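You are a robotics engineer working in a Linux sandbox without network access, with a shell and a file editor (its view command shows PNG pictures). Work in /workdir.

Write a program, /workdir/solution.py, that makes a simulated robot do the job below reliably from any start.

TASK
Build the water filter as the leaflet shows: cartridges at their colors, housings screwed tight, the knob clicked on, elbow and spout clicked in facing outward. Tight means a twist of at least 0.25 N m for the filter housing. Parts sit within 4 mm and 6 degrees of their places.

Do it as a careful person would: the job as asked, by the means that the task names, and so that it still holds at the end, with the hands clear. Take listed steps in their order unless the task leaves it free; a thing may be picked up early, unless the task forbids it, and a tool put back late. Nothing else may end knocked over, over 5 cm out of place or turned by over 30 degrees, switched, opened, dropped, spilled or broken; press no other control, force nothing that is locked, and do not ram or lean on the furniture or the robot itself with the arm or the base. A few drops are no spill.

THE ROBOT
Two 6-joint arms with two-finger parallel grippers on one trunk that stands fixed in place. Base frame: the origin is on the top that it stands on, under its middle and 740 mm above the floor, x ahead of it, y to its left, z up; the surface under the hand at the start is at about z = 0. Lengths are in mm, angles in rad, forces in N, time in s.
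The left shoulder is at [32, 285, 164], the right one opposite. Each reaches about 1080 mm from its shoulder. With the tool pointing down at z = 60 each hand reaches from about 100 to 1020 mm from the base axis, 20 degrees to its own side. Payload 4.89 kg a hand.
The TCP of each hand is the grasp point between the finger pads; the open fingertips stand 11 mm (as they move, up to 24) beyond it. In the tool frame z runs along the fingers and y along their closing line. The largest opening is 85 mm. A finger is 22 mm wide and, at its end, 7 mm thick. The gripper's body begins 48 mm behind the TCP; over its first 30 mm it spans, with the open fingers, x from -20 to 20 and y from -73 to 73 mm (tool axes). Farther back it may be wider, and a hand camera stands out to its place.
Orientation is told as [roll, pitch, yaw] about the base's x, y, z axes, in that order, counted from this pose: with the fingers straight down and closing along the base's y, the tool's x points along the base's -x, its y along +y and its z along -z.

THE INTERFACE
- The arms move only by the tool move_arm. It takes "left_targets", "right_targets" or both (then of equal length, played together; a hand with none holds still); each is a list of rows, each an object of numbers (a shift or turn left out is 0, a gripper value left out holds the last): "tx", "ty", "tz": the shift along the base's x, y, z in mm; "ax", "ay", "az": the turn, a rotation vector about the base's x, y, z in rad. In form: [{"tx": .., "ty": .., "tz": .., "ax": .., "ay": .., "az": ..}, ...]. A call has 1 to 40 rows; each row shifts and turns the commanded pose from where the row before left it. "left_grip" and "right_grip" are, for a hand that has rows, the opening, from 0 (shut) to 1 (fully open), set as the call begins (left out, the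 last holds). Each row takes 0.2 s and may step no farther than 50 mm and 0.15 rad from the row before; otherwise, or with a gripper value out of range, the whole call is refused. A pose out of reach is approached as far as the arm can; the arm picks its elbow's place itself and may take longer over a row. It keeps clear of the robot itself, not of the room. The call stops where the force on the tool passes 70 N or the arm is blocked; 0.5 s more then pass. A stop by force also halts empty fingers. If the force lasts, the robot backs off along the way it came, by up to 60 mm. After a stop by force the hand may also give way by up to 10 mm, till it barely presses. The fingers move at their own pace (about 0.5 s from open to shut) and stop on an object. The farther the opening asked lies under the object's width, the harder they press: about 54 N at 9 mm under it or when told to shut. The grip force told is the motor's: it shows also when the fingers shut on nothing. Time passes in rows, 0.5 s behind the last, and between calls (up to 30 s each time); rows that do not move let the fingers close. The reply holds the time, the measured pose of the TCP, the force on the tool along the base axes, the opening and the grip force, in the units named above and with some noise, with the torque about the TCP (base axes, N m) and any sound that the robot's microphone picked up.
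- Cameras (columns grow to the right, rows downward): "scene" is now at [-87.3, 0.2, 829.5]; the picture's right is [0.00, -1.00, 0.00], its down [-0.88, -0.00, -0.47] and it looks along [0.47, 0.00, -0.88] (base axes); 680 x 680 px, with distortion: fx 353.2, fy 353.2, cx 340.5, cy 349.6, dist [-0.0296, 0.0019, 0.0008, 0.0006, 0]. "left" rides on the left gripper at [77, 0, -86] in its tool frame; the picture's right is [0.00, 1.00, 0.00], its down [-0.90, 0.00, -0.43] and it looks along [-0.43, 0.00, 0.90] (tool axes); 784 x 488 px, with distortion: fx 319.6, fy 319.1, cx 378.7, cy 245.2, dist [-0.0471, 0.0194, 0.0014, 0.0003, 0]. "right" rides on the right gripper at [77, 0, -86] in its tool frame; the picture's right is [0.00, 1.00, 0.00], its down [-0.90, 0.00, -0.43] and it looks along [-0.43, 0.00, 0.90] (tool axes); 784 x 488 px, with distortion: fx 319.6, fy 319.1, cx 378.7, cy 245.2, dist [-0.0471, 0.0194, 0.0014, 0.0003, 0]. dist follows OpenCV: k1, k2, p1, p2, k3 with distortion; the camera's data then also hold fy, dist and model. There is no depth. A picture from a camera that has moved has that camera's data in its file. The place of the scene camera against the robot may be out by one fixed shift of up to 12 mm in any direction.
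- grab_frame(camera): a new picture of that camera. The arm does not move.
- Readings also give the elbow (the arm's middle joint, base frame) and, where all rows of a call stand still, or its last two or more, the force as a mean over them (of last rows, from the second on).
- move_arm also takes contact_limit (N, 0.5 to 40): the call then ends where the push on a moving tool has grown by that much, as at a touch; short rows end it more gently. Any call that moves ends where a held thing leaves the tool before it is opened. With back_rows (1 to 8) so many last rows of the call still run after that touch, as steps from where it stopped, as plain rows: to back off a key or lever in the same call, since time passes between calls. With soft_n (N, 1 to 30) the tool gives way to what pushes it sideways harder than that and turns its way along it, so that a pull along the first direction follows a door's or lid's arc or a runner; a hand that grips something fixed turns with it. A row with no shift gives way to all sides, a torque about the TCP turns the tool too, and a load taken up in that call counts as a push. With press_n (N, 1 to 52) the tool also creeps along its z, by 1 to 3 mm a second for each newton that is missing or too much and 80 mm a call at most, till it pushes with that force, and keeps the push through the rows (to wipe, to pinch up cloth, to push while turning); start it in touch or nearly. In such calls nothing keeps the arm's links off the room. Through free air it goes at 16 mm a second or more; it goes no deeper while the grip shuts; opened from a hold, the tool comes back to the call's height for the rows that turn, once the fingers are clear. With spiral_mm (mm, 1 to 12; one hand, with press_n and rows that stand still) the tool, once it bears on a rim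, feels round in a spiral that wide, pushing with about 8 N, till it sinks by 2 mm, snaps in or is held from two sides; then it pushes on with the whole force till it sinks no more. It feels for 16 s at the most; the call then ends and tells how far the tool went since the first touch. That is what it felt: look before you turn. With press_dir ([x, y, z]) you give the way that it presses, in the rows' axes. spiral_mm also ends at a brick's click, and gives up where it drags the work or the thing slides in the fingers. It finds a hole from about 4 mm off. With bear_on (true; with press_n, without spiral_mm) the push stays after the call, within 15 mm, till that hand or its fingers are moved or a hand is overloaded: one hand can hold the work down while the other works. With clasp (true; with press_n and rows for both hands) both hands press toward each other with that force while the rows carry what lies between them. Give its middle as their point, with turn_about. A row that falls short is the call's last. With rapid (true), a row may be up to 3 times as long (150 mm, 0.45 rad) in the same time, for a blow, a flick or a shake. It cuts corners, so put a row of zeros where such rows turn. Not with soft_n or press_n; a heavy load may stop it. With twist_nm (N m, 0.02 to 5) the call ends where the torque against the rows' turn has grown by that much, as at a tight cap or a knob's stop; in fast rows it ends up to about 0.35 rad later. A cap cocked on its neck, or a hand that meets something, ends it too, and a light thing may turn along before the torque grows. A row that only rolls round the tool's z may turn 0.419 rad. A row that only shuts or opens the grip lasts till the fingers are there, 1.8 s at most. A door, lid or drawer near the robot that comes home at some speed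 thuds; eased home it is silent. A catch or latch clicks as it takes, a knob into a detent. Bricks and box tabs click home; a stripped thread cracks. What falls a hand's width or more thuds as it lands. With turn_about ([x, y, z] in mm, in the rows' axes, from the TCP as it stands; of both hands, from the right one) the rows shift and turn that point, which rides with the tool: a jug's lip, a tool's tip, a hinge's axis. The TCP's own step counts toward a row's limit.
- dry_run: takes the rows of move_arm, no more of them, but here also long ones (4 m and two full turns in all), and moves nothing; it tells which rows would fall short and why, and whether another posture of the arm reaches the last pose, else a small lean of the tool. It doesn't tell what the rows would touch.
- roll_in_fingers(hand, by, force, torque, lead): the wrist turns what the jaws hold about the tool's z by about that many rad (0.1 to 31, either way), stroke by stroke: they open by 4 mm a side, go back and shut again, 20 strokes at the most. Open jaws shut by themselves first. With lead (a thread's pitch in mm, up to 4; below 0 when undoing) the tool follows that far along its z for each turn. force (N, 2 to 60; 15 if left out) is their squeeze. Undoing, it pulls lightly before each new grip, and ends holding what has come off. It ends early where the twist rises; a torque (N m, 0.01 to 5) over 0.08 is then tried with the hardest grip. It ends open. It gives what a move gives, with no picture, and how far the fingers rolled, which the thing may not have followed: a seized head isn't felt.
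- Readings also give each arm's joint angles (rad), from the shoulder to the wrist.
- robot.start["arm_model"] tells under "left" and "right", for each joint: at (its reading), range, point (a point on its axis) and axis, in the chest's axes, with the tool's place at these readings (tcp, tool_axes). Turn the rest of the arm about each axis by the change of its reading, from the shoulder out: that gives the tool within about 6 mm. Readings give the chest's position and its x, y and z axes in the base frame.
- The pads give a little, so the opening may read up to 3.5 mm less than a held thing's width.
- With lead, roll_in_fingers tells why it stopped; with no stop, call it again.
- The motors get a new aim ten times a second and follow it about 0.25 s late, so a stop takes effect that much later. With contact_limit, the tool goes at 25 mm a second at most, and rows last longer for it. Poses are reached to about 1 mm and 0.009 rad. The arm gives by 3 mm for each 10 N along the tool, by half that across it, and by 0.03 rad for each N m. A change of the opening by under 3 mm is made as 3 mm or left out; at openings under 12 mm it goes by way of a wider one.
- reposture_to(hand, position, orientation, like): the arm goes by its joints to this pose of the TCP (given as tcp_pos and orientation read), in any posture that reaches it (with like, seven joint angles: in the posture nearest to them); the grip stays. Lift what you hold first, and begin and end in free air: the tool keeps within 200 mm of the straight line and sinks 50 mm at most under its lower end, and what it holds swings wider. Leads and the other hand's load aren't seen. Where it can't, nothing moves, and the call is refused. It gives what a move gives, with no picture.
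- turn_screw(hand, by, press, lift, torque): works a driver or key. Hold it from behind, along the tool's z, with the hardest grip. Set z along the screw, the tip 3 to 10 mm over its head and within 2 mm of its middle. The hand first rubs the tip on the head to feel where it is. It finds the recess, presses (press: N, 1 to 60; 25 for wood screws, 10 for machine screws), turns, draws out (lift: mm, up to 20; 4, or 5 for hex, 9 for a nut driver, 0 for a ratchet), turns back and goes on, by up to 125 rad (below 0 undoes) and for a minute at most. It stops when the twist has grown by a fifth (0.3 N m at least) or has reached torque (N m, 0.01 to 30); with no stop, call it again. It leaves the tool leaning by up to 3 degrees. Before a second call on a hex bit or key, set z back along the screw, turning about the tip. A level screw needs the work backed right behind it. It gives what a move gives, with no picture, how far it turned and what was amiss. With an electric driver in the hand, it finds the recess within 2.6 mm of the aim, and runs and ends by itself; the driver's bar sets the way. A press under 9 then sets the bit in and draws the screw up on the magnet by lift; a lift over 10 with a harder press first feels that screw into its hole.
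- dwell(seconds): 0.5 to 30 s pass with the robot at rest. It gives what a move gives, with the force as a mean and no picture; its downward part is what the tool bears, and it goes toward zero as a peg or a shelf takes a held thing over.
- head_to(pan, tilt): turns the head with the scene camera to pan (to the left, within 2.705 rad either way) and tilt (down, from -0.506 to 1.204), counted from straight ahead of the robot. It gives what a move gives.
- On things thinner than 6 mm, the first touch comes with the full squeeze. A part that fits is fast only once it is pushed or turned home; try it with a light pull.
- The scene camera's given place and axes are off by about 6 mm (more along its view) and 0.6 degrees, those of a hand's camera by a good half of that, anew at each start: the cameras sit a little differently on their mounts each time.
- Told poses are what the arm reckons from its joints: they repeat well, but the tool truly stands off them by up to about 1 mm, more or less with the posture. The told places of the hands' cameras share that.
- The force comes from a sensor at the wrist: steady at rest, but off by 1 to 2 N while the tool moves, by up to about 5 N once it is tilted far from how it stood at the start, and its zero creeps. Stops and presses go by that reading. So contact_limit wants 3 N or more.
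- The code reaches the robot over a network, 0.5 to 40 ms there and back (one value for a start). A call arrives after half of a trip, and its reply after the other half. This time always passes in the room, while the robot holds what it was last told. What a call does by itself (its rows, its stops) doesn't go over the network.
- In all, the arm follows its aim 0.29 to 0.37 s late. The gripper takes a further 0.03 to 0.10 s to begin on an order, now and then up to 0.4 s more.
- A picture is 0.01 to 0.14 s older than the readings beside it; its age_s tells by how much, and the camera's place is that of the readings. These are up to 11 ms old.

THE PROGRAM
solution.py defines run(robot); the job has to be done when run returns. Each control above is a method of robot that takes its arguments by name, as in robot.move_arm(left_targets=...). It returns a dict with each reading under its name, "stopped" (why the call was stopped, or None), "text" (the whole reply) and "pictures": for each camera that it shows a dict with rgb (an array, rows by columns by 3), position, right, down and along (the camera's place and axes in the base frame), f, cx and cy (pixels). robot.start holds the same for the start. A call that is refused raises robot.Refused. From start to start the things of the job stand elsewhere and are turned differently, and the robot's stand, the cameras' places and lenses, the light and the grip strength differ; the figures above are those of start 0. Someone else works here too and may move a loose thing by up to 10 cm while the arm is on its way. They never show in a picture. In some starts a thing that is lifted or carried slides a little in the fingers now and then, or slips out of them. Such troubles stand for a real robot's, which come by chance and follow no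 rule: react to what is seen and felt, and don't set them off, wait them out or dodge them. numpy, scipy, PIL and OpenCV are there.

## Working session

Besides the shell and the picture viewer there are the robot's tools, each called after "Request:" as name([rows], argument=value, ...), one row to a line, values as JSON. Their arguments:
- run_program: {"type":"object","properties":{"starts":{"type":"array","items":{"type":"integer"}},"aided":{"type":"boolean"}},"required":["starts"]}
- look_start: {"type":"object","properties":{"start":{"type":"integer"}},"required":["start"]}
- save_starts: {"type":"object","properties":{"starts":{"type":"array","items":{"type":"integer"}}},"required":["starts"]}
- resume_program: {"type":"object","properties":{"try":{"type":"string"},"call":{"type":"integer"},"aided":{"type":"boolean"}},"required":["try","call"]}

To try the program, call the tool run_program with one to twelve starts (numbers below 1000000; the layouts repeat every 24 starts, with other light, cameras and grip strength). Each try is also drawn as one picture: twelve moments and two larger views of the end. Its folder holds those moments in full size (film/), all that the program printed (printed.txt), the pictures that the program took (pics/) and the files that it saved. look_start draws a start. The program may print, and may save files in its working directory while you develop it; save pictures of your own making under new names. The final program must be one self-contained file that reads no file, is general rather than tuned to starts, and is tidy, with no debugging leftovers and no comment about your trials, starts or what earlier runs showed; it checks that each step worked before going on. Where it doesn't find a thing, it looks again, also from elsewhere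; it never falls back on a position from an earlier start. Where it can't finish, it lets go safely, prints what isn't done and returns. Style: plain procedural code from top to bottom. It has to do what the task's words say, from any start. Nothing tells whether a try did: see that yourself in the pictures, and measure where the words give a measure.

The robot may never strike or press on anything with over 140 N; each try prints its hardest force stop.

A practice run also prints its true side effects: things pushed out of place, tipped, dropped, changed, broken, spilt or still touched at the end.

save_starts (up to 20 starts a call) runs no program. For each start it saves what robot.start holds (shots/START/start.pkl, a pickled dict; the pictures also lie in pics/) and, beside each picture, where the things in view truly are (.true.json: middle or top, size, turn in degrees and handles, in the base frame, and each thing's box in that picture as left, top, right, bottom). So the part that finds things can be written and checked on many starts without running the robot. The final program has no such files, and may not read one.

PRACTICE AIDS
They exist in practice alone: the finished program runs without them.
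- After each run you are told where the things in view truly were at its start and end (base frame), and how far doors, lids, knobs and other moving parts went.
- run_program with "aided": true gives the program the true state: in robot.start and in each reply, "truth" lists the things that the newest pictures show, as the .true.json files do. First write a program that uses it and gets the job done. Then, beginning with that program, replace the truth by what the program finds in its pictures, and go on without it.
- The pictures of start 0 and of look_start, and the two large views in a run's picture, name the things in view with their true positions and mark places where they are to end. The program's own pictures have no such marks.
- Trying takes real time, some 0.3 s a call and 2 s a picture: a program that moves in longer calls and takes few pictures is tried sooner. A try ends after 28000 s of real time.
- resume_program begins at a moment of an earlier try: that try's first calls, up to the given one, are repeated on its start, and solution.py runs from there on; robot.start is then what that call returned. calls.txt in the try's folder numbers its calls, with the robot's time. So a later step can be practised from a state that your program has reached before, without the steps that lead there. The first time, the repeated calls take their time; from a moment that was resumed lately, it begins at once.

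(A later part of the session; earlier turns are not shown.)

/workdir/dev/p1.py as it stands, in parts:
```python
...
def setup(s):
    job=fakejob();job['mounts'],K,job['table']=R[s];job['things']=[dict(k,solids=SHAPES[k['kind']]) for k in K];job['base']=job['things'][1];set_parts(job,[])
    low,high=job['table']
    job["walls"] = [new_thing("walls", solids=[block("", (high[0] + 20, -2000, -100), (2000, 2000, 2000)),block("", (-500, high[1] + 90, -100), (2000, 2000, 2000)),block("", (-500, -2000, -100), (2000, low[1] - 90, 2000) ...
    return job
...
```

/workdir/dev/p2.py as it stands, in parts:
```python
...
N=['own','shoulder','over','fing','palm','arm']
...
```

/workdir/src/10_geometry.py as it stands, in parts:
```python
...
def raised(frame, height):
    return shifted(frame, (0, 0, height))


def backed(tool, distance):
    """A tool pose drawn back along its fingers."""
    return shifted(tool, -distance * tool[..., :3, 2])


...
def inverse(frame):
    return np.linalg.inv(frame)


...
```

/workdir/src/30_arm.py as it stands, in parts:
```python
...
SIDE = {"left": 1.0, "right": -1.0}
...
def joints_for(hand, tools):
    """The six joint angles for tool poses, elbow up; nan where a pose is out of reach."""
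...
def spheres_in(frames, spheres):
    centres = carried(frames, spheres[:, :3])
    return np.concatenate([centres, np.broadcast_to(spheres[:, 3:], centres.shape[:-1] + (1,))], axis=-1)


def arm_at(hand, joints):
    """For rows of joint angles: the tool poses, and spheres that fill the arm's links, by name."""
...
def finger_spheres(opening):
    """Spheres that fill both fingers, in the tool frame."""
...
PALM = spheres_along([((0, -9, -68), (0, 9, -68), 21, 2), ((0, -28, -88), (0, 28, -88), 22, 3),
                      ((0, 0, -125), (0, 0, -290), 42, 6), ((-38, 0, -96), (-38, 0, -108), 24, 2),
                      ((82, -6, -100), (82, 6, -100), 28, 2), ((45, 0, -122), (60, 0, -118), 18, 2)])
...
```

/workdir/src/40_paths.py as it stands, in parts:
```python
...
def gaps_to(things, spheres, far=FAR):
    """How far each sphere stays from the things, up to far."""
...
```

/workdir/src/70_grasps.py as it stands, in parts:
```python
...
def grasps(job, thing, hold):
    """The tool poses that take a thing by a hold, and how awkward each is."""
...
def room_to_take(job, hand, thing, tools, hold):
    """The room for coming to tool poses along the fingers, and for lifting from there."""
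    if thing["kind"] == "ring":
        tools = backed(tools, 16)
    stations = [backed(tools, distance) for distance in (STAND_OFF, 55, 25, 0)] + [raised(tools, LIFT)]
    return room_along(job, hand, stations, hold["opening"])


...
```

```bash
cd /workdir; cat src/50_edges.py src/55_search.py
```

```text
# ---------------------------------------------------------------- fitting outlines to the edges in pictures

# How far a pose may be off, along and about the axes of a frame.
ON_TABLE = np.array([10, 10, 0.05, 0.0005, 0.0005, 0.2])
ANY_WAY = np.array([10, 10, 10, 0.2, 0.2, 0.2])
MOUNT_PLAY = np.array([4, 4, 6, 0.008, 0.008, 0.008])


def camera_pose(job, picture):
    """Where the camera really was: its told pose, corrected for how it sits on its mount."""
    return picture["told"] @ job["mounts"][picture["camera"]]


def pixels_of(picture, points):
    """The pixels of points given in the camera's frame."""
    return points[..., :2] / np.maximum(points[..., 2:], 1) * picture["focus"] + picture["centre"]


def value_at(image, pixels, layers=...):
    """The values of an image at pixels; its border stands for all that lies outside."""
    columns = np.clip(pixels[..., 0] + 0.5, 0, image.shape[1] - 1).astype(np.intp)
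    return image[np.clip(pixels[..., 1] + 0.5, 0, image.shape[0] - 1).astype(np.intp), columns, layers]


def outline(solids, eye, step):
    """Points about a step apart on the edges of solids as seen from the eye, and the edges' directions."""
    points, directions = [], []

    def add_line(first, second):
        points.append(first + spread(0, 1, step / length(second - first))[:, None] * (second - first))
        directions.append(np.broadcast_to(unit(second - first), points[-1].shape))

    for solid in solids:
        if "axis" not in solid:
            for first, second in itertools.combinations(corners_of(solid), 2):
                if np.count_nonzero(second - first) == 1:
                    add_line(first, second)
            continue
        axis, heights, radii = solid["axis"], solid["heights"], solid["radii"]
        middles = solid["at"] + heights[:, None] * axis
        toward = eye - solid["at"] - (eye - solid["at"]) @ axis * axis
        ahead, aside = unit(toward), np.cross(axis, unit(toward))
        rims = list(zip(middles, radii)) + [(middles[end], solid["bore"]) for end in (0, -1) if solid["bore"]]
        for middle, radius in rims if solid["rims"] else []:
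            angles = circle(int(2 * np.pi * radius / step) + 6)[:, None]
            outward = np.cos(angles) * ahead + np.sin(angles) * aside
            points.append(middle + radius * outward)
            directions.append(np.cross(axis, outward))
        for i, sign in itertools.product(range(len(radii) - 1), (-1, 1)):
            if abs(radii[i + 1] - radii[i]) < 0.9 and length(toward) > radii[i]:
                cosine = radii[i] / length(toward)
                outward = cosine * ahead + sign * np.sqrt(1 - cosine ** 2) * aside
                add_line(middles[i] + radii[i] * outward, middles[i + 1] + radii[i + 1] * outward)
    return np.vstack(points), np.vstack(directions)


def hidden_by(things, points, eye):
    """Which points lie behind any of the things, as seen from the eye."""
    rays = points[:, None] + 0.8 * 1.22 ** np.arange(27)[:, None] * unit(eye - points)[:, None]
    return gaps_to(things, np.insert(rays, 3, 0, axis=-1), far=0.0).min(axis=1) < -0.25


def find_edges(picture, pixels, normals, reach):
    """For each pixel: how far along its normal the best edge within reach lies, and how sure that is."""
    offsets = np.arange(-reach - 1.5, reach + 1.51, 0.5)
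    along = normals[:, ::-1] * (-1, 1)
    grid = (pixels[:, None, None] + offsets[:, None, None] * normals[:, None, None]
            + np.array([-1.5, 0, 1.5])[:, None] * along[:, None, None]).reshape(len(pixels), -1, 2)
    colours = cv2.remap(picture["smooth"], grid.astype(np.float32), None, cv2.INTER_LINEAR)
    colours = colours.reshape(len(pixels), len(offsets), 3, 3).mean(axis=2)
    slopes = length(colours[:, 2:] - colours[:, :-2])
    before, here, after = slopes[:, :-2], slopes[:, 1:-1], slopes[:, 2:]
    peaks = here * ((here >= before) & (here >= after))
    best = np.arange(len(pixels)), np.argmax(peaks * np.exp(-0.5 * (offsets[2:-2] / reach) ** 2), axis=1)
    between = 0.25 * (before - after)[best] / np.minimum((before - 2 * here + after)[best], -1e-6)
    return offsets[2:-2][best[1]] + np.clip(between, -0.25, 0.25), np.clip((peaks[best] - 2) / 12, 0, 1)


def match_outline(job, picture, thing, others, reach):
    """Pairs a thing's visible outline with a picture's edges: points, pixels, normals and weights."""
    camera = camera_pose(job, picture)
    seen_from = inverse(camera) @ thing["pose"]
    step = 3.5 * length(seen_from[:3, 3]) / picture["focus"][0]
    points, directions = outline(thing["solids"], inverse(seen_from)[:3, 3], step)
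    pixels = pixels_of(picture, carried(seen_from, points))
    along = pixels_of(picture, carried(seen_from, points + 0.1 * directions)) - pixels
    seen = value_at(picture["free"], pixels) & (carried(seen_from, points)[:, 2] > 30)
    seen[seen] = ~hidden_by([thing] + others, carried(thing["pose"], points[seen]), camera[:3, 3])
    points, pixels, normals = points[seen], pixels[seen], unit(along[seen])[:, ::-1] * (-1, 1)
    offsets, weights = find_edges(picture, pixels, normals, reach) if seen.any() else np.zeros((2, 0))
    return points, pixels + offsets[:, None] * normals, normals, weights


def twist_of(frame):
    return np.r_[frame[:3, 3], Rotation.from_matrix(frame[:3, :3]).as_rotvec()]


def fit_outline(job, pictures, thing, play, axes=None, cameras=(), reaches=(4, 3, 2, 2), others=()):
    """Moves a thing, and the named cameras on their mounts, until its outline lies on the pictures' edges.

    It may move by about play along and about the axes of a frame: by default upright ones at its middle.
    Tells for each picture how many points of the outline meet an edge, and how many are in view.
    """
    first_pose = thing["pose"]
    axes = pose(carried(first_pose, middle_of(thing["solids"]))[0]) if axes is None else axes
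    others = [other for other in others if other is not thing]
    plays = np.concatenate([play] + [MOUNT_PLAY] * len(cameras))
    state = np.concatenate([np.zeros(6)] + [twist_of(job["mounts"][camera]) for camera in cameras])
    for reach in reaches:
        matches = [match_outline(job, picture, thing, others, reach) for picture in pictures]
        for _ in range(5):
            stiffness, pull, tallies = np.diag(plays ** -2.0), -state / plays ** 2, []
            for picture, (points, pixels, normals, weights) in zip(pictures, matches):
                camera = camera_pose(job, picture)
                seen = carried(inverse(camera) @ thing["pose"], points)
                misses = np.sum((pixels - pixels_of(picture, seen)) * normals, axis=1)
                sideways = normals * picture["focus"] / seen[:, 2:]
                slopes = np.c_[sideways, -np.sum(sideways * seen[:, :2], axis=1) / seen[:, 2]]
                in_axes = inverse(axes) @ camera
                turned_slopes = slopes @ in_axes[:3, :3].T
                rows = np.zeros((len(seen), len(state)))
                rows[:, :6] = np.c_[turned_slopes, np.cross(carried(in_axes, seen) - state[:3], turned_slopes)]
                if picture["camera"] in cameras:
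                    first = 6 + 6 * cameras.index(picture["camera"])
                    rows[:, first:first + 6] = -np.c_[slopes, np.cross(seen, slopes)]
                trust = 0.3 * weights / (max(0.4, reach / 4) ** 2 + misses ** 2)
                stiffness += rows.T @ (trust[:, None] * rows)
                pull += rows.T @ (trust * misses)
                tallies.append((np.sum(weights * (np.abs(misses) < 0.8)), len(misses)))
            state = state + np.linalg.solve(stiffness, pull)
            thing["pose"] = axes @ pose(state[:3], state[3:6]) @ inverse(axes) @ first_pose
            for camera, twist in zip(cameras, state[6:].reshape(-1, 6)):
                job["mounts"][camera] = pose(twist[:3], twist[3:])
    return np.array(tallies).T


# ---------------------------------------------------------------- pictures and their colours

# Colours as log(red / green), log(blue / green) and log(green), counted from the table's: middles and spreads.
TABLE_SPREAD = np.array([0.04, 0.06, 0.4])
COLOURS = {"white": ((0.17, 0.10, 0.35), (0.05, 0.06, 0.25)), "grey": ((0.14, 0.16, -0.35), (0.05, 0.06, 0.22)),
           "black": ((0.13, 0.10, -1.2), (0.07, 0.09, 0.3)), "metal": ((0.2, 0.05, 0.0), (0.06, 0.08, 0.6)),
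           "paper": ((0.17, 0.10, 0.0), (0.06, 0.08, 0.6)), "blue": ((-0.32, 0.57, -0.4), (0.12, 0.12, 0.5)),
           "clear": ((-0.03, 0.19, -0.38), (0.06, 0.06, 0.4)), "green": ((-0.43, -0.35, -0.3), (0.11, 0.11, 0.5)),
           "wood": ((0.35, -0.24, -0.1), (0.07, 0.09, 0.5)), "red": ((0.85, -0.08, -0.6), (0.2, 0.12, 0.5))}


def read_picture(job, camera, data):
    """A camera's picture without distortion, with its told pose and the robot as it stood."""
    lens = np.array([[data["f"], 0, data["cx"]], [0, data["fy"], data["cy"]], [0, 0, 1]])
    size = data["rgb"].shape[1::-1]
    maps = cv2.initUndistortRectifyMap(lens, np.asarray(data["dist"], float), None, lens, size, cv2.CV_32FC1)
    rgb = cv2.remap(data["rgb"], *maps, cv2.INTER_CUBIC, borderMode=cv2.BORDER_REPLICATE).astype(np.float32)
    axes = Rotation.from_matrix(np.array([data["right"], data["down"], data["along"]]).T)
    spheres = [MAST[:-6], [(0, 0, 10, 68)]]
    for hand in SIDE:
        arm = arm_spheres(hand, joints_now(job, hand))
        in_hand = np.vstack([PALM[:5], finger_spheres(job["reading"][hand + "_gripper_width"])])
        spheres += [arm[:35], spheres_in(tool_now(job, hand), in_hand)] if hand == camera else [arm]
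    picture = dict(camera=camera, told=pose(data["position"], axes.as_rotvec()), focus=np.diag(lens)[:2],
                   centre=lens[:2, 2], smooth=cv2.GaussianBlur(rgb, (0, 0), 0.7), robot=np.vstack(spheres))
    mask_robot(job, picture)
    rate_colours(job, picture)
    return picture


def covered_by(picture, outlines, margin):
    """The pixels inside outlines, each the hull of points given in the camera's frame."""
    covered = np.zeros(picture["smooth"].shape[:2], np.uint8)
    for points in outlines:
        points = points[points[:, 2] > 20]
        if len(points) > 2:
            cv2.fillConvexPoly(covered, cv2.convexHull(pixels_of(picture, points).round().astype(np.int32)), 1)
    return cv2.dilate(covered, np.ones((2 * margin + 1,) * 2, np.uint8)) > 0


def mask_robot(job, picture):
    """Marks the pixels that the robot leaves free."""
    centres = carried(inverse(camera_pose(job, picture)), picture["robot"][:, :3])
    first = unit(np.cross(centres, (0, 1, 0)))
    angles = circle(12)[:, None]
    around = np.cos(angles) * first[:, None] + np.sin(angles) * np.cross(unit(centres), first)[:, None]
    free = ~covered_by(picture, centres[:, None] + 1.04 * picture["robot"][:, 3, None, None] * around, 3)
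    picture["free"] = np.pad(free[3:-3, 3:-3], 3)


def table_grid(low, high, step):
    return np.stack(np.meshgrid(np.arange(low[0], high[0], step), np.arange(low[1], high[1], step), 0.0), -1)[:, :, 0]


def pixels_at(job, picture, points):
    return pixels_of(picture, carried(inverse(camera_pose(job, picture)), points))


def rate_colours(job, picture):
    """Rates each pixel for each colour, from -100 (it is the table) to 100 (it has that colour)."""
    logs = np.log(picture["smooth"] + 6)
    logs = np.dstack([logs[..., 0] - logs[..., 1], logs[..., 2] - logs[..., 1], logs[..., 1]])
    tint = job["tints"].get(picture["camera"])
    if tint is None:
        pixels = pixels_at(job, picture, table_grid((100, -480), (520, 480), 8).reshape(-1, 3))
        tints = value_at(logs, pixels[value_at(picture["free"], pixels)])[:, :2]
        tint = np.median(tints[tints.sum(axis=1) < np.percentile(tints.sum(axis=1), 55)], axis=0)
    for _ in range(3):
        is_table = picture["free"] & (length(logs[..., :2] - tint) < 0.06)
        tint = (logs[is_table][:, :2].sum(axis=0) + 5000 * tint) / (is_table.sum() + 5000)
    job["tints"].setdefault(picture["camera"], tint)
    usual = (logs[is_table][:, 2].sum() + 4.6) / (is_table.sum() + 1)
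    weight, light = (cv2.blur(cv2.blur(np.float32(image), (75, 75)), (75, 75)) for image in (is_table, is_table * logs[..., 2]))
    logs -= np.dstack([np.broadcast_to(tint, weight.shape + (2,)), (light + 0.01 * usual) / (weight + 0.01)])

    def likeness(middle, deviation):
        return np.exp(-0.5 * np.sum(np.square((logs - np.float32(middle)) / np.float32(deviation)), axis=2))

    # Metal mirrors the table, but unevenly.
    table, anything = likeness(0, TABLE_SPREAD), 0.03
    uneven = np.sqrt(np.abs(cv2.blur(logs[..., 2] ** 2, (5, 5)) - cv2.blur(logs[..., 2], (5, 5)) ** 2))
    glint = np.clip((uneven - 2 * np.median(uneven[::4, ::4]) - 0.02) / 0.06, 0, 1) * (logs[..., 2] > -0.3)
    rates = []
    for name, colour in COLOURS.items():
        like = likeness(*colour) + (2 * glint * table if name == "metal" else 0)
        rates.append((100 * (like - table - anything / 2) / (like + table + anything)).astype(np.int8))
    picture["rates"], picture["table"] = np.dstack(rates), table > 0.1


def find_table(job, picture):
    """The corners of the table top, low and high, from its colour in the scene camera's picture."""
    grid = table_grid((100, -1000), (1000, 1000), 5)
    pixels = pixels_at(job, picture, grid)
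    green = value_at(picture["table"] & picture["free"], pixels)
    across = grid[green.mean(axis=1) > 0.3, 0, 1]
    along = grid[0, green.mean(axis=0) > 0.2, 0]
    if len(across) < 100 or len(along) < 60:
        raise RuntimeError("the table is not seen")
    return np.array([0, across.min()]), np.array([along.max(), across.max()])


# ---------------------------------------------------------------- finding things by their colours

def open_pixels(job, picture, known):
    """The free pixels that look down on the table and show none of the known things."""
    camera = inverse(camera_pose(job, picture))
    outlines = [carried(camera @ thing["pose"], corners_of(solid)) for thing in known for solid in thing["solids"]]
    table = carried(camera, table_grid(job["table"][0] + 20, job["table"][1] - 15, 10).reshape(-1, 3))
    return picture["free"] & covered_by(picture, [table], 0) & ~covered_by(picture, outlines, 3)


def probes_of(solids):
    """Some hundred points on a thing's skin, with their normals and the numbers of their colours."""
    step = min(17.0, np.sqrt(len(skin(solids, 8)[0]) * 64 / (400 if len(solids) > 8 else 150)))
    points, normals, colours = skin(solids, step)
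    return points, normals * step ** 2, np.array([list(COLOURS).index(colour) for colour in colours])


def support(job, views, probes, poses):
    """For each pose: the area that shows the thing's colours less that which does not, and the area seen.

    Each view is a picture with a mask of the pixels that count.
    """
    points, normals, colours = probes
    gain, seen = np.zeros((2, len(poses)))
    for picture, mask in views:
        frames = np.float32(inverse(camera_pose(job, picture)) @ poses)
        shown = carried(frames, points).astype(np.float32)
        facing = -np.sum(normals.astype(np.float32) @ np.swapaxes(frames[:, :3, :3], 1, 2) * unit(shown), axis=2)
        pixels = pixels_of(picture, shown)
        weights = np.maximum(facing, 0) * value_at(mask, pixels) * np.minimum(300 / np.maximum(shown[..., 2], 1), 2)
        gain += np.sum(weights * value_at(picture["rates"], pixels, colours), axis=1) / 100
        seen += weights.sum(axis=1)
    return gain, seen


def best_pose(job, views, thing, poses, play, axes=None, count=400):
    """Breeds the best supported pose from the given ones, by ever smaller changes of about play."""
    probes, random = probes_of(thing["solids"]), np.random.default_rng(1)
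    for share in 1, 0.7, 0.5, 0.3, 0.2, 0.1:
        poses = poses[np.argsort(-support(job, views, probes, poses)[0])[:int(2 + 20 * share)]]
        parents = random.choice(poses, count)
        twists = random.normal(size=(count, 6)) * play * share
        pivots = pose(carried(parents, middle_of(thing["solids"]))[:, 0]) if axes is None else axes
        poses = np.concatenate([poses, pivots @ pose(twists[:, :3], twists[:, 3:]) @ inverse(pivots) @ parents])
    return poses[np.argmax(support(job, views, probes, poses)[0])]


def likely_poses(job, views, thing, low, high):
    """Poses in which some point of a thing lies on a spot of its colour, between two corners on the table."""
    random, count = np.random.default_rng(2), 50000
    points, _, colours = probes_of(thing["solids"])
    ways, anchors = random.choice(RESTING[thing["kind"]], count), random.integers(len(points), size=count)
    ways[:, :2, 3] -= np.einsum("nij,nj->ni", ways[:, :2], np.insert(points[anchors], 3, 1, axis=1))
    spots = np.insert(random.uniform(low, high, (count, 2)), 2, 0, axis=1)
    tops = spots + np.einsum("nij,nj->ni", ways[:, :3], np.insert(points[anchors], 3, 1, axis=1))
    gain = np.zeros(count)
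    for picture, mask in views:
        pixels = pixels_at(job, picture, tops)
        gain += value_at(mask, pixels) * value_at(picture["rates"], pixels, colours[anchors])
    best = np.argsort(-gain * random.uniform(0.5, 1, count))[:200]
    return np.concatenate([pose(spots[best]) @ spin(angle + random.uniform(0, 0.4, 200)) @ ways[best] for angle in circle(16)])


def quality(job, views, thing):
    """How well a thing's colours show where it is thought to be, from -1 to 1, and the area seen."""
    gain, seen = support(job, views, probes_of(thing["solids"]), thing["pose"][None])
    return gain[0] / (seen[0] + 1), seen[0]


def best_by_edges(job, pictures, choices, known):
    """Fits things in different poses to the edges, and gives the one whose outline meets them best."""
    gains = []
    for thing in choices:
        fit_outline(job, pictures, thing, ANY_WAY if thing["leans"] else ON_TABLE, reaches=(6, 4, 2), others=known)
        met, count = np.sum([fit_outline(job, [picture], dict(thing), ON_TABLE, reaches=(3, 2), others=known)
                             for picture in pictures], axis=(0, 2))
        gains.append(met - (0.38 if thing["leans"] else 0.3) * count)
    return choices[np.argmax(gains)]


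def turned_round(thing):
    pivot = pose(carried(thing["pose"], middle_of(thing["solids"]))[0])
    return dict(thing, pose=pivot @ spin(np.pi) @ inverse(pivot) @ thing["pose"])


def ways_to_rest(job, views, thing, play):
    """The thing in each way that it could rest about where it is."""
    body = middle_of([max(thing["solids"], key=lambda solid: np.prod(solid["high"] - solid["low"]))])
    spot = pose(carried(thing["pose"], body)[0] * (1, 1, 0))
    starts = [spot @ spin(circle(36)) @ shifted(way, carried(way, body)[0] * (-1, -1, 0)) for way in RESTING[thing["kind"]]]
    return [dict(thing, pose=best_pose(job, views, thing, poses, play, count=150)) for poses in starts]


def find_thing(job, pictures, thing, known):
    """Searches the table for a thing like this, beside the known ones. None if there is none."""
    views = [(picture, open_pixels(job, picture, known)) for picture in pictures]
    probes = probes_of(thing["solids"])
    play = np.array([0.08, 0.08, 0, 0, 0, 0]) * length(np.subtract(*bounds(thing["solids"]))) + (0, 0, 0, 0, 0, 0.15)
    thing = dict(thing, pose=best_pose(job, views, thing, likely_poses(job, views, thing, *job["table"]), play))
    choices = ways_to_rest(job, views, thing, play / 2)
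    for holder in (other for other in known if (thing["kind"], other["kind"]) == ("spout", "holder")):
        poses = np.concatenate([holder["pose"] @ pose(hole) @ spin(circle(72)) for hole in HOLES])
        choices.append(dict(thing, pose=best_pose(job, views, thing, poses, play / 10, count=100)))
    gains = support(job, views, probes, np.array([choice["pose"] for choice in choices]))[0]
    if gains.max() <= 0:
        return None
    views = sorted(views, key=lambda view: -quality(job, [view], choices[np.argmax(gains)])[1])[:5]
    choices = [choices[i] for i in np.flatnonzero(gains > 0.7 * gains.max())]

    # A part may also lean on something. Colours tell the ways of resting apart only roughly, so edges decide.
    for choice in choices[:2] if thing["kind"] in GRIPS and len(pictures) > 2 else []:
        leaning = best_pose(job, views, thing, choice["pose"][None], np.array([6, 6, 6, 0.15, 0.15, 0.08]))
        resting_gain, leaning_gain = support(job, views, probes, np.array([choice["pose"], leaning]))[0]
        if leaning_gain > 1.25 * resting_gain and carried(leaning, probes[0])[:, 2].min() > -6:
            choices.append(dict(thing, pose=leaning, leans=True))
    pictures = [picture for picture, _ in views]
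    thing = best_by_edges(job, pictures, choices, known)
    if thing["kind"] in ("base", "housing"):
        thing = best_by_edges(job, pictures, [thing, turned_round(thing)], known)
    best_views = sorted(views, key=lambda view: -np.prod(quality(job, [view], thing)))[:3]
    return thing if quality(job, best_views, thing)[0] > 0.1 else None
```

```bash
cd /workdir; cat src/60_looking.py; for f in load.py mk.sh vlib.py p1.py p2.py p3.py x4.py mont.py; do echo "#### $f"; cat dev/$f; done
```

```text
# ---------------------------------------------------------------- looking round

# The loose things, the most striking ones first.
LOOSE = ["holder", "rest"] + 3 * ["housing"] + CARTRIDGES[::-1] + 3 * ["ring"] + ["elbow", "knob", "spout"]
# Where things may stand that have not been found yet.
UNSEEN = new_thing("unseen", solids=[block("", (160, -700, 0), (800, 700, 120)), block("", (380, -700, 0), (800, 700, 175))])
# For the left hand: points on the table to look at, with the hand's heading; the right hand mirrors them.
SURVEY_VIEWS = [((240, 410), 1.57), ((500, 420), 0.4), ((420, 170), 0.0)]
SECOND_VIEWS = [((300, 540), 0.8), ((620, 380), -0.8), ((330, 270), -1.6), ((230, 30), 0.8)]
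CALIBRATION_VIEWS = [(175, -2.2), (260, -0.8), (175, 0.8), (260, 2.2)]
BASE_PLAY = np.array([3, 3, 0.3, 0.001, 0.001, 0.02])
HELD_PLAY = np.array([0.3, 0.3, 0.3, 0.004, 0.004, 0.1])
SLID_PLAY = np.array([6, 0.3, 6, 0.004, 0.15, 0.004])


def take_picture(job, camera):
    return read_picture(job, camera, job["robot"].grab_frame(camera=camera)["pictures"][camera])


def look_down_at(job, hand, point, distance, yaw):
    """A list with one picture of a point, from about this far and with about this heading; empty if there is no way."""
    tools, costs = [], []
    leans = [(0, 0)] + list(itertools.product((0.25, 0.5), circle(8)))
    for (lean, way), turn, farther in itertools.product(leans, (0, -0.5, 0.5, -1, 1, -2, 2), (0, 60)):
        leaning = pose(point, lean * np.array([np.cos(way), np.sin(way), 0]))
        tools.append(backed(leaning @ spin(yaw + turn) @ DOWN, distance + farther))
        costs.append(2 * lean + abs(turn) + farther / 100)
    rooms = room(job, hand, joints_for(hand, np.array(tools)), job["opening"][hand])
    best = np.argmin(np.array(costs) + 10 * (rooms < 15) + 10 * (rooms < 5))
    if rooms[best] < 5:
        return []
    travel(job, hand, tools[best])
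    return [take_picture(job, hand)]


def look_over_table(job, views):
    """Pictures of the table from both hands. Each survey looks from other sides."""
    pictures, middle = [], np.mean(job["table"], axis=0)[1]
    for hand in job["working hand"], OTHER[job["working hand"]]:
        for (x, y), yaw in views:
            pictures += look_down_at(job, hand, (x, middle + SIDE[hand] * y, 0), 230, SIDE[hand] * (yaw - 0.9 * job["surveys"]))
    return pictures


def calibrate(job, scene):
    """Learns from pictures of the base how the cameras sit on their mounts. Gives the pictures."""
    base, pictures = job["base"], []
    for hand in job["working hand"], OTHER[job["working hand"]]:
        for distance, yaw in CALIBRATION_VIEWS:
            pictures += look_down_at(job, hand, base["pose"][:3, 3] + DECK * UP, distance, SIDE[hand] * yaw)
    views = [(picture, open_pixels(job, picture, [])) for picture in pictures]
    base["pose"] = best_pose(job, views, base, base["pose"][None], np.array([10, 10, 0, 0, 0, 0.03]))
    job["mounts"] = {camera: pose() for camera in job["mounts"]}
    met, count = fit_outline(job, pictures, base, ON_TABLE, cameras=list(SIDE), reaches=(14, 10, 8, 6, 4, 3, 2, 2))
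    log("cal", met / (count + 5))
    if len(pictures) < 6 or np.sum(met < 0.25 * count) > 1:
        raise RuntimeError("the pictures of the base disagree")
    fit_outline(job, [scene], base, ON_TABLE / 1e4, cameras=["scene"], reaches=(10, 8, 5, 3, 2, 2))
    job["calibrated"] = True
    return pictures


def find_all(job, pictures):
    """Finds the leaflet, the base and all that is not on it. Gives the kinds of the parts that it misses."""
    for picture in pictures:
        mask_robot(job, picture)
    known, missing, kinds = [], [], list(LOOSE)
    for kind, _ in job["parts"]:
        kinds.remove(kind)
    for wanted in [new_thing("leaflet"), job["base"]] + [new_thing(kind) for kind in kinds]:
        thing = find_thing(job, pictures, wanted, known)
        if thing is None:
            missing.append(wanted["kind"])
        elif thing["kind"] == "leaflet":
            known += [thing, new_thing("prop", thing["pose"] @ inverse(RESTING["leaflet"][0]))]
        else:
            wanted.update(thing)
            known.append(wanted)
    job["things"] = known
    return missing


def set_walls(job, scene):
    """Measures the table; there may be walls close behind it and beside it."""
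    job["table"] = low, high = find_table(job, scene)
    job["walls"] = [new_thing("walls", solids=[block("", (high[0] + 20, -2000, -100), (2000, 2000, 2000)),
                                               block("", (-500, high[1] + 90, -100), (2000, 2000, 2000)),
                                               block("", (-500, -2000, -100), (2000, low[1] - 90, 2000))])]


def survey(job):
    """Finds the things: first roughly with the scene camera, then with the hands' cameras."""
    job["things"] = besides(job["things"], UNSEEN) + [UNSEEN]
    for hand in sorted(SIDE, key=lambda hand: -SIDE[hand] * tool_now(job, hand)[1, 3]):
        park(job, hand)
    pictures = [take_picture(job, "scene")]
    set_walls(job, pictures[0])
    missing = find_all(job, pictures)
    for views in SURVEY_VIEWS, SECOND_VIEWS:
        job["things"].append(UNSEEN)
        pictures += look_over_table(job, views)
        if not job["calibrated"] and "base" not in missing:
            pictures += calibrate(job, pictures[0])
            set_walls(job, pictures[0])
        missing = find_all(job, pictures)
        if job["calibrated"] and not missing:
            break
    job["surveys"] += 1
    log("survey", missing)
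    if set(missing) - {"holder", "rest"} or not job["calibrated"]:
        raise RuntimeError("not found: " + ", ".join(missing))


def set_parts(job, parts):
    """Notes which parts are on the base, as pairs of a kind and a pose in the base's frame."""
    job["parts"] = parts
    job["base"]["solids"] = SHAPES["base"] + [solid for kind, seat in parts for solid in moved(SHAPES[kind], seat)]


def look(job, hand):
    """Pictures from a hand and from the scene camera. Follows the base in them, and finds it again if it was moved."""
    pictures = [take_picture(job, hand), take_picture(job, "scene")]
    base, held = job["base"], job["held"][hand]
    others = besides(job["things"], base)
    if held is not None:
        held["pose"] = tool_now(job, hand) @ held["in hand"]
        others.append(held)
    for _ in range(2):
        before = base["pose"] = levelled(base["pose"], 0)
        met, count = fit_outline(job, pictures, base, BASE_PLAY, reaches=(6, 4, 2, 2), others=others)
        log("  base", met.round(), count, twist_of(inverse(before) @ base["pose"]) * (1, 1, 1, 1e3, 1e3, 1e3))
        if np.all(met >= 0.25 * (count - 40)):
            return pictures
        found = find_thing(job, pictures, base, others)
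        if found is None:
            break
        base.update(found)
    raise RuntimeError("the base is not where it was")


def locate(job, pictures, thing):
    """Measures a loose thing closely, and makes sure that nothing else has left its place."""
    for other in job["things"]:
        if other["kind"] in LOOSE:
            others = besides(job["things"], other)
            views = [(picture, open_pixels(job, picture, others)) for picture in pictures]
            if other is thing:
                near = best_pose(job, views, thing, thing["pose"][None], np.array([5, 5, 0, 0, 0, 0.08]), count=150)
                best = best_by_edges(job, pictures, [dict(thing), dict(thing, pose=near)], others)
                if thing["kind"] == "housing":
                    best = best_by_edges(job, pictures, [best, turned_round(best)], others)
                thing.update(best)
            share, seen = quality(job, views, other)
            if other is thing or share < 0.1:
                log("  locate", other["kind"], other is thing, round(share, 2), round(seen))
            if share < 0.05 if other is thing else share * seen < -0.2 * seen - 100:
                raise RuntimeError("the %s is not where it was" % other["kind"])


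def locate_in_hand(job, hand, picture):
    """Measures how a part lies in the fingers, where it may have slid."""
    held, tool = job["held"][hand], tool_now(job, hand)
    kept, slid = dict(held), dict(held)
    slid["pose"] = best_pose(job, [(picture, picture["free"])], held, held["pose"][None], SLID_PLAY, tool, count=150)
    fit_outline(job, [picture], slid, SLID_PLAY, tool, reaches=(8, 5, 3), others=job["things"])
    shares = []
    for thing in kept, slid:
        axes = thing["pose"] @ pose(middle_of(thing["solids"]) * UP)
        met, count = fit_outline(job, [picture], thing, HELD_PLAY, axes, reaches=(6, 4, 2, 2), others=job["things"])[:, 0]
        shares.append(met / (count + 5))
    log("  held", np.array(shares), count, *[twist_of(inverse(held["pose"]) @ t["pose"]) * (1, 1, 1, 57, 57, 57) for t in (kept, slid)])
    held["pose"] = (slid if shares[1] > shares[0] + 0.1 else kept)["pose"]
    held["in hand"] = inverse(tool) @ held["pose"]
#### load.py
import glob,sys,pickle
for _f in sorted(glob.glob('/workdir/src/*.py')): exec(compile(open(_f).read(),_f,'exec'))
np.set_printoptions(precision=2, suppress=True, linewidth=170)
D=np.radians
def log(*a): pass
#### mk.sh
cd /workdir; cat src/[1-4]* dev/$1 > solution.py
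#### vlib.py
exec(open('/workdir/dev/load.py').read())
sys.path.insert(0,'/workdir/dev')
from dat import load
import time
KIND={'water filter base':'base','seal ring':'ring','white filter cartridge':'white cartridge','black filter cartridge':'black cartridge','green filter cartridge':'green cartridge','filter housing':'housing','inlet elbow':'elbow','flow knob':'knob','filter spout':'spout','water filter leaflet':'leaflet','spout holder':'holder','seal rest':'rest'}
def fakejob():
    job=dict(things=[],walls=[],opening=dict(left=85,right=85),held=dict(left=None,right=None),mounts={c:pose() for c in('scene','left','right')},tints={})
    job['self margin']=10
    return job
def pics_of(job,d):
    out=[]
    for x in d:
        job['reading']=x['before'];p=read_picture(job,x['camera'],x['pic']);p['tag']=x['tag'];p['reading']=x['before'];out.append(p)
    return out
def truth_pose(t):
    k=KIND[t['name']];c=t['centre']
    if k=='leaflet': return pose(c[:2]+[0],(0,0,D(t['yaw'])))@pose((0,-96,4.7),(-.524,0,0))
    return pose(c[:2]+[t['foot_top_z'][0]],(0,0,D(t['yaw'])))
def drawn(job,p,things,scale=2,crop=None,mask=False,others=()):
    im=np.clip(p['smooth'][:,:,::-1]*1.3,0,255).astype(np.uint8)
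    if mask: im[~p['free']]=im[~p['free']]//2+np.uint8([60,0,60])
    im=cv2.resize(im,None,fx=scale,fy=scale,interpolation=cv2.INTER_CUBIC);U=[]
    for t in things:
        P,q,n,w=match_outline(job,p,t,[o for o in others if o is not t],2)
        u=pixels_of(p,carried(inverse(camera_pose(job,p))@t['pose'],P));r=((u-q)*n).sum(1);U.append(u)
        for a,b,c in zip(u,r,w): cv2.circle(im,tuple((((a+.5)*scale-.5)*16).astype(int).tolist()),14,(255,80,0) if c<.2 else (0,255,0) if abs(b)<.6 else (0,0,255),-1,cv2.LINE_AA,4)
    if crop:
        U=np.vstack(U);c=((U.min(0)+U.max(0))/2*scale).astype(int) if len(U) else np.array([0,0])
        im=cv2.getRectSubPix(im,crop,(float(c[0]),float(c[1])))
    return im
def sheet(ims,cols,name='a'):
    H=max(i.shape[0] for i in ims);W=max(i.shape[1] for i in ims)
    ims=[cv2.copyMakeBorder(i,0,H-i.shape[0],0,W-i.shape[1],0) for i in ims]
    while len(ims)%cols: ims.append(np.zeros_like(ims[0]))
    cv2.imwrite('/workdir/view/'+name+'.png',np.vstack([np.hstack(ims[i:i+cols]) for i in range(0,len(ims),cols)]))
#### p1.py
exec(open('/workdir/dev/vlib.py').read())
R=pickle.load(open('/workdir/data/found.pkl','rb'))
def setup(s):
    job=fakejob();job['mounts'],K,job['table']=R[s];job['things']=[dict(k,solids=SHAPES[k['kind']]) for k in K];job['base']=job['things'][1];set_parts(job,[])
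    low,high=job['table']
    job["walls"] = [new_thing("walls", solids=[block("", (high[0] + 20, -2000, -100), (2000, 2000, 2000)),block("", (-500, high[1] + 90, -100), (2000, 2000, 2000)),block("", (-500, -2000, -100), (2000, low[1] - 90, 2000))])]
    return job
SEQ=[('elbow',INLET)]+[('ring',b) for b in BOSSES]+list(zip(CARTRIDGES,BOSSES))+[('housing',b) for b in BOSSES]+[('knob',STEM),('spout',OUTLET)]
FINAL={'elbow':32,'ring':30,'housing':35,'knob':30,'spout':32}
def one(s):
    job=setup(s);out=[];t0=time.time()
    for k,site in SEQ:
        th=[t for t in job['things'] if t['kind']==k];pl=seats_at(job,k,site);plan=plan_pick(job,th,pl)
        if plan is None:
            best=max((room_to_take(job,h,t,grasps(job,t,GRIPS[k])[0],GRIPS[k]).max(),h) for h in SIDE for t in th)
            out.append('**%s NONE pick %.0f %s**'%(k[:3],*best));t=th[0]
            pl2=free_places(job,k,RESTING[k][:2]);ok=[plan_pick(job,[new_thing(k,p)],pl) is not None for p in pl2['poses']]
            pl2=dict(pl2,poses=pl2['poses'][ok],costs=pl2['costs'][ok]);p2=plan_pick(job,th,pl2) if any(ok) else None
            out.append('(%d spots, %s)'%(sum(ok),'ok' if p2 else 'FAIL'))
            if p2: t=p2[1]
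        else:
            h,t,tool=plan;ih=inverse(tool)@t['pose'];m,seat=plan_place(job,h,k,ih,pl);r=room_to_take(job,h,t,tool[None],GRIPS[k])[0]
            if m<3 or r<5: out.append('%s%s%d%s/%.0f/%.0f'%(k[:2],h[0].upper(),round(np.degrees(np.arccos(np.clip(-ih[2,2],-1,1)))),'t' if ih[0,2]>.1 else '',r,m))
        job['things']=besides(job['things'],t);set_parts(job,job['parts']+[(k,pose(site+(FINAL.get(k,50),))@spin(FACING.get(k,0)))])
    return '%d %.0fs '%(s,time.time()-t0)+' '.join(out)
if __name__=='__main__':
    import multiprocessing as mp
    with mp.Pool(2) as pool:
        for txt in pool.imap(one,list(map(int,sys.argv[1:])) or range(24)): print(txt,flush=True)
#### p2.py
exec(open('/workdir/dev/p1.py').read().split("def one")[0])
import inspect
src=open('/workdir/src/40_paths.py').read();src=src[src.index('def room('):src.index('def joint_distance')].replace('def room(','def why(').replace("rooms[rows] = np.min(gaps, axis=0)","return np.array(gaps)").replace("    return rooms","    return None")
exec(src)
N=['own','shoulder','over','fing','palm','arm']
def explain(job,h,T,op,**kw):
    q=joints_for(h,T[None])
    if np.isnan(q).any(): return 'ik'
    g=why(job,h,q,op,at_table=True,**kw)[:,0];return '%s%.0f'%(N[np.argmin(g)],g.min())
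if __name__=='__main__':
  for s in range(24):
    job=setup(s)
    for t in job['things']:
        if t['kind']=='ring':
            H=GRIPS['ring'];T=grasps(job,t,H)[0]
            if max(room_to_take(job,h,t,T,H).max() for h in SIDE)<2:
                print(s,t['pose'][:2,3],np.degrees(heading(T[0,:3,1])).round(),[[explain(job,h,backed(x,d),20) for x in T for d in(14,104)] for h in SIDE])
#### p3.py
exec(open('/workdir/dev/p2.py').read().split("if __name__")[0])
for s in range(24):
    job=setup(s)
    for t in job['things']:
        if t['kind']=='ring':
            H=GRIPS['ring'];T=grasps(job,t,H)[0]
            if max(room_to_take(job,h,t,T,H).max() for h in SIDE)<5:
                r=[]
                for lean in .1,.17,.26,.35,.52,.7:
                    U=np.concatenate([T@pose((0,0,24))@pitch(sg*lean)@pose((0,0,-24)) for sg in(1,-1)])
                    r.append([int(room_to_take(job,h,t,U,H).max()) for h in SIDE])
                print(s,t['pose'][:2,3],r)
#### x4.py
import pickle
np.set_printoptions(precision=2, suppress=True, linewidth=170)
def view_of(job, hand, point, distance, yaw):
    tools=[];costs=[]
    for lean,way,off,far in itertools.product((0,.25,.5),circle(8),(0,-.5,.5,-1,1,-2,2),(0,60)):
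        if lean==0 and way: continue
        tools.append(pose(point,(lean*np.cos(way),lean*np.sin(way),0))@spin(yaw+off)@DOWN@pose((0,0,-distance-far)))
        costs.append(2*lean+abs(off)+far/100)
    tools=np.array(tools)
    r=room(job,hand,joints_for(hand,tools),job['opening'][hand])
    c=np.array(costs)+10*(r<15)+10*(r<5)
    i=np.argmin(c)
    return tools[i] if r[i]>5 else None
def run(robot):
    job=dict(robot=robot,reading=robot.start,things=[],opening=dict(left=85,right=85),held=dict(left=None,right=None))
    job['self margin']=10;job['working hand']='left'
    job['aim']={h:tool_now(job,h) for h in SIDE}
    walls=[block('',(775,-2000,-100),(900,2000,2000)),block('',(-500,640,-100),(900,800,2000)),block('',(160,-700,0),(800,700,120)),block('',(380,-700,0),(800,700,175))]
    job['walls']=[new_thing('wall',pose(),walls+[block('',(600,-400,0),(800,400,270))])]
    data=[];truth={t['name']:t for t in robot.start['truth']}
    def shot(cam,tag):
        r=robot.grab_frame(camera=cam)
        p=dict(r['pictures'][cam]);rgb=p.pop('rgb')
        p['png']=cv2.imencode('.png',rgb)[1]
        data.append(dict(tag=tag,camera=cam,pic=p,truth=r.get('truth'),read={k:v for k,v in r.items() if k not in('pictures','truth','text')},before={k:v for k,v in job['reading'].items() if k not in('pictures','truth','text','arm_model')}))
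        for t in r.get('truth',[]): truth[t['name']]=t
    order=sorted(SIDE,key=lambda h:-SIDE[h]*tool_now(job,h)[1,3])
    for h in order: park(job,h)
    shot('scene','scene')
    b=truth['water filter base'];B=pose(b['centre'][:2]+[30],(0,0,np.radians(b['yaw'])))
    l=truth['water filter leaflet']
    L=pose(l['centre'][:2]+[0],(0,0,np.radians(l['yaw'])))@pose((0,-96,0),(-LEAFLET_LEAN,0,0))
    job['walls']=[new_thing('wall',pose(),walls)];job['things']=[new_thing('leaflet',L,[block('',(-210,0,0),(210,100,327))])]
    for h in 'right','left':
        s=SIDE[h]
        views=[('survey',(240,s*410,0),230,s*1.57),('survey',(500,s*420,0),230,s*.4),('survey',(420,s*170,0),230,0)]
        views+=[('cal',B[:3,3],d,y) for d,y in((175,-s*2.2),(260,-s*.8),(175,s*.8),(260,s*2.2))]
        for tag,p,d,y in views:
            T=view_of(job,h,np.array(p,float),d,y)
            if T is None: print('no view',h,tag,p);continue
            try: travel(job,h,T)
            except RuntimeError as e: print(e,job['reading']['text'][-300:]);continue
            shot(h,tag)
    print('margin',job['self margin'],'t',job['reading']['t'])
    pickle.dump(data,open('data.pkl','wb'))
#### mont.py
import sys,pickle,cv2,numpy as np
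# usage: mont.py out cols scale rot180 files...
out,cols,scale,rot=sys.argv[1],int(sys.argv[2]),float(sys.argv[3]),int(sys.argv[4])
ims=[]
for f in sys.argv[5:]:
    im=pickle.load(open(f,'rb'))['pic']['rgb'][:,:,::-1].copy() if f.endswith('.pkl') else cv2.imread(f)
    if rot: im=im[::-1,::-1].copy()
    im=cv2.resize(im,None,fx=scale,fy=scale,interpolation=cv2.INTER_CUBIC if scale>1 else cv2.INTER_AREA)
    cv2.putText(im,f.split('/')[-1],(5,18),0,0.55,(0,255,255),1)
    ims.append(im)
H=max(i.shape[0] for i in ims);W=max(i.shape[1] for i in ims)
ims=[cv2.copyMakeBorder(i,0,H-i.shape[0],0,W-i.shape[1],0) for i in ims]
while len(ims)%cols: ims.append(np.zeros_like(ims[0]))
cv2.imwrite('/workdir/view/'+out+'.png',np.vstack([np.hstack(ims[i:i+cols]) for i in range(0,len(ims),cols)]))
```

```bash
cd /workdir; cat > dev/p4.py <<'E'
exec(open('/workdir/dev/p2.py').read().split("if __name__")[0])
def who(job,h,T,op):
    q=joints_for(h,T[None])
    if np.isnan(q).any(): return (-99,'ik')
    g=why(job,h,q,op,at_table=True)[:,0];i=np.argmin(g)
    name=N[i]
    if i>=3:
        tools,links=arm_at(h,q)
        sp=[spheres_in(tools,finger_spheres(op)),spheres_in(tools,PALM),np.concatenate([links["upper"][:, 1:], links["forearm"], links["wrist"]], axis=1)][i-3]
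        c=[(gaps_to([t],sp).min(),t['kind']) for t in job['things']+job['walls']]+[((sp[...,2]-sp[...,3]).min()+(40 if i==3 else 0),'table')]
        name+=':'+min(c)[1][:7]
    return (round(g.min()),name)
if __name__=='__main__':
  for s,k in [(1,'spout'),(6,'spout'),(9,'spout'),(10,'spout'),(14,'spout'),(16,'spout'),(21,'spout'),(11,'elbow'),(12,'elbow'),(19,'elbow'),(5,'housing'),(6,'housing')]:
    job=setup(s)
    if k=='spout': job['things']=[t for t in job['things'] if t['kind'] in('spout','base','holder','rest','leaflet','prop')]
    for t in job['things']:
        if t['kind']!=k: continue
        H=GRIPS[k];T=grasps(job,t,H)[0]
        if max(room_to_take(job,h,t,T,H).max() for h in SIDE)>4: continue
        print(s,k,t['pose'][:3,3],'axis',t['pose'][:3,2],'x',t['pose'][:3,0],'leans',t['leans'],'table',job['table'])
        for h in SIDE:
            r=room_to_take(job,h,t,T,H)
            for i in np.argsort(-r)[:3]:
                ih=inverse(T[i])@t['pose']
                print('   ',h,round(np.degrees(np.arccos(np.clip(-ih[2,2],-1,1)))),[who(job,h,x,H['opening']) for x in (backed(T[i],90),backed(T[i],25),T[i],raised(T[i],35))])
E
OMP_NUM_THREADS=1 python3 dev/p4.py
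```

```text
1 spout [ 446.15 -429.95   14.71] axis [ 0.46 -0.88 -0.09] x [0.89 0.46 0.07] leans False table (array([   0., -660.]), array([745., 545.]))
    left 117 [(32, 'arm:base'), (5, 'fing:holder'), (-4, 'fing:holder'), (17, 'fing:holder')]
    left 135 [(32, 'arm:base'), (2, 'fing:holder'), (-5, 'fing:holder'), (17, 'fing:holder')]
    left 46 [(-99, 'ik'), (-99, 'ik'), (-99, 'ik'), (-99, 'ik')]
    right 103 [(32, 'arm:base'), (7, 'fing:holder'), (-1, 'fing:holder'), (17, 'fing:holder')]
    right 103 [(32, 'arm:base'), (7, 'fing:holder'), (-1, 'fing:holder'), (17, 'fing:holder')]
    right 117 [(32, 'arm:base'), (5, 'fing:holder'), (-4, 'fing:holder'), (17, 'fing:holder')]
9 spout [ 473.9  -407.86   14.69] axis [-0.97 -0.22 -0.08] x [ 0.22 -0.97  0.07] leans False table (array([   0., -610.]), array([735., 595.]))
    left 80 [(-99, 'ik'), (5, 'fing:holder'), (-11, 'fing:holder'), (-99, 'ik')]
    left 80 [(-99, 'ik'), (5, 'fing:holder'), (-11, 'fing:holder'), (-99, 'ik')]
    left 69 [(-99, 'ik'), (4, 'fing:holder'), (-13, 'fing:holder'), (16, 'fing:holder')]
    right 90 [(32, 'arm:base'), (5, 'fing:holder'), (-8, 'fing:holder'), (15, 'fing:holder')]
    right 90 [(32, 'arm:base'), (5, 'fing:holder'), (-8, 'fing:holder'), (15, 'fing:holder')]
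    right 135 [(32, 'arm:base'), (6, 'fing:holder'), (-10, 'fing:holder'), (16, 'fing:holder')]
10 spout [ 414.44 -326.13   14.71] axis [-0.05  1.   -0.08] x [-1.   -0.04  0.07] leans False table (array([   0., -515.]), array([740., 690.]))
    left 90 [(32, 'arm:base'), (10, 'fing:holder'), (2, 'fing:holder'), (18, 'fing:holder')]
    left 90 [(32, 'arm:base'), (10, 'fing:holder'), (2, 'fing:holder'), (18, 'fing:holder')]
    left 80 [(32, 'arm:base'), (9, 'fing:holder'), (1, 'fing:holder'), (19, 'fing:holder')]
    right 90 [(32, 'arm:base'), (10, 'fing:holder'), (2, 'fing:holder'), (18, 'fing:holder')]
    right 90 [(32, 'arm:base'), (10, 'fing:holder'), (2, 'fing:holder'), (18, 'fing:holder')]
    right 80 [(32, 'arm:base'), (9, 'fing:holder'), (1, 'fing:holder'), (19, 'fing:holder')]
14 spout [ 521.63 -328.89   14.7 ] axis [-0.69 -0.72 -0.08] x [ 0.72 -0.69  0.07] leans False table (array([   0., -560.]), array([740., 645.]))
    left 103 [(32, 'arm:base'), (6, 'fing:holder'), (-2, 'fing:holder'), (17, 'fing:holder')]
    left 103 [(32, 'arm:base'), (6, 'fing:holder'), (-2, 'fing:holder'), (17, 'fing:holder')]
    left 117 [(32, 'arm:base'), (4, 'fing:holder'), (-5, 'fing:holder'), (17, 'fing:holder')]
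    right 103 [(32, 'arm:base'), (6, 'fing:holder'), (-2, 'fing:holder'), (17, 'fing:holder')]
    right 103 [(32, 'arm:base'), (6, 'fing:holder'), (-2, 'fing:holder'), (17, 'fing:holder')]
    right 117 [(32, 'arm:base'), (4, 'fing:holder'), (-5, 'fing:holder'), (17, 'fing:holder')]
16 spout [ 467.54 -457.22   14.7 ] axis [ 0.99 -0.13 -0.08] x [0.14 0.99 0.07] leans False table (array([   0., -660.]), array([740., 550.]))
    left 46 [(-99, 'ik'), (-99, 'ik'), (-99, 'ik'), (-99, 'ik')]
    left 46 [(-99, 'ik'), (-99, 'ik'), (-99, 'ik'), (-99, 'ik')]
    left 57 [(-99, 'ik'), (-99, 'ik'), (-99, 'ik'), (-99, 'ik')]
    right 103 [(32, 'arm:base'), (5, 'fing:holder'), (-12, 'fing:holder'), (16, 'fing:holder')]
    right 103 [(32, 'arm:base'), (5, 'fing:holder'), (-12, 'fing:holder'), (16, 'fing:holder')]
    right 69 [(26, 'palm:walls'), (4, 'fing:holder'), (-13, 'fing:holder'), (16, 'fing:holder')]
21 spout [ 437.14 -362.91   14.7 ] axis [-0.27 -0.96 -0.08] x [ 0.96 -0.28  0.07] leans False table (array([   0., -710.]), array([735., 490.]))
    left 103 [(32, 'arm:base'), (8, 'fing:holder'), (0, 'fing:holder'), (17, 'fing:holder')]
    left 103 [(32, 'arm:base'), (8, 'fing:holder'), (0, 'fing:holder'), (17, 'fing:holder')]
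    left 117 [(32, 'arm:base'), (5, 'fing:holder'), (-3, 'fing:holder'), (18, 'fing:holder')]
    right 103 [(32, 'arm:base'), (8, 'fing:holder'), (0, 'fing:holder'), (17, 'fing:holder')]
    right 103 [(32, 'arm:base'), (8, 'fing:holder'), (0, 'fing:holder'), (17, 'fing:holder')]
    right 46 [(32, 'arm:base'), (13, 'fing:spout'), (-2, 'fing:holder'), (18, 'fing:holder')]
11 elbow [ 377.17 -338.84   10.98] axis [ 0.86 -0.51 -0.  ] x [-0.5  -0.84 -0.2 ] leans False table (array([   0., -515.]), array([740., 695.]))
    left 103 [(32, 'arm:base'), (9, 'fing:spout'), (-8, 'fing:spout'), (21, 'fing:spout')]
    left 103 [(32, 'arm:base'), (9, 'fing:spout'), (-8, 'fing:spout'), (21, 'fing:spout')]
    left 117 [(32, 'arm:base'), (7, 'fing:spout'), (-9, 'fing:spout'), (21, 'fing:spout')]
    right 103 [(32, 'arm:base'), (9, 'fing:spout'), (-8, 'fing:spout'), (21, 'fing:spout')]
    right 103 [(32, 'arm:base'), (9, 'fing:spout'), (-8, 'fing:spout'), (21, 'fing:spout')]
    right 90 [(32, 'arm:base'), (8, 'fing:spout'), (-10, 'fing:spout'), (17, 'fing:spout')]
12 elbow [ 668.11 -127.53   11.  ] axis [-0.98 -0.2  -0.  ] x [-0.2   0.96 -0.2 ] leans False table (array([   0., -510.]), array([735., 695.]))
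    left 34 [(28, 'fing:leaflet'), (-2, 'fing:leaflet'), (-7, 'fing:leaflet'), (-7, 'fing:leaflet')]
    left 69 [(7, 'fing:leaflet'), (-8, 'fing:leaflet'), (-10, 'fing:leaflet'), (-9, 'fing:leaflet')]
    left 69 [(7, 'fing:leaflet'), (-8, 'fing:leaflet'), (-10, 'fing:leaflet'), (-9, 'fing:leaflet')]
    right 69 [(7, 'fing:leaflet'), (-8, 'fing:leaflet'), (-10, 'fing:leaflet'), (-9, 'fing:leaflet')]
    right 46 [(22, 'fing:leaflet'), (-4, 'fing:leaflet'), (-8, 'fing:leaflet'), (-11, 'fing:leaflet')]
    right 80 [(-2, 'fing:leaflet'), (-9, 'fing:leaflet'), (-6, 'fing:leaflet'), (-9, 'fing:leaflet')]
19 elbow [ 610.38 -163.8    11.  ] axis [-0.95  0.31  0.  ] x [ 0.31  0.93 -0.2 ] leans False table (array([   0., -510.]), array([740., 695.]))
    left 90 [(8, 'fing:leaflet'), (1, 'fing:leaflet'), (6, 'fing:leaflet'), (1, 'fing:leaflet')]
    left 90 [(8, 'fing:leaflet'), (1, 'fing:leaflet'), (6, 'fing:leaflet'), (1, 'fing:leaflet')]
    left 103 [(9, 'fing:leaflet'), (4, 'fing:leaflet'), (0, 'arm:leaflet'), (1, 'fing:leaflet')]
    right 103 [(9, 'fing:leaflet'), (4, 'fing:leaflet'), (7, 'fing:leaflet'), (1, 'fing:leaflet')]
    right 103 [(9, 'fing:leaflet'), (4, 'fing:leaflet'), (7, 'fing:leaflet'), (1, 'fing:leaflet')]
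    right 90 [(8, 'fing:leaflet'), (1, 'fing:leaflet'), (6, 'fing:leaflet'), (1, 'fing:leaflet')]
6 housing [468.06 161.9   27.94] axis [ 0.95 -0.31 -0.01] x [-0.01  0.   -1.  ] leans False table (array([   0., -710.]), array([740., 500.]))
    left 103 [(14, 'fing:leaflet'), (-5, 'fing:leaflet'), (-10, 'fing:leaflet'), (-5, 'fing:leaflet')]
    left 80 [(-8, 'fing:leaflet'), (-13, 'fing:leaflet'), (-9, 'fing:leaflet'), (-12, 'fing:leaflet')]
    left 117 [(28, 'fing:leaflet'), (0, 'fing:leaflet'), (-14, 'fing:leaflet'), (-4, 'fing:leaflet')]
    right 135 [(32, 'arm:base'), (8, 'fing:leaflet'), (-8, 'palm:housing'), (1, 'fing:leaflet')]
    right 103 [(14, 'fing:leaflet'), (-5, 'fing:leaflet'), (-10, 'fing:leaflet'), (-5, 'fing:leaflet')]
    right 103 [(9, 'palm:leaflet'), (-5, 'fing:leaflet'), (-10, 'fing:leaflet'), (-5, 'fing:leaflet')]
```

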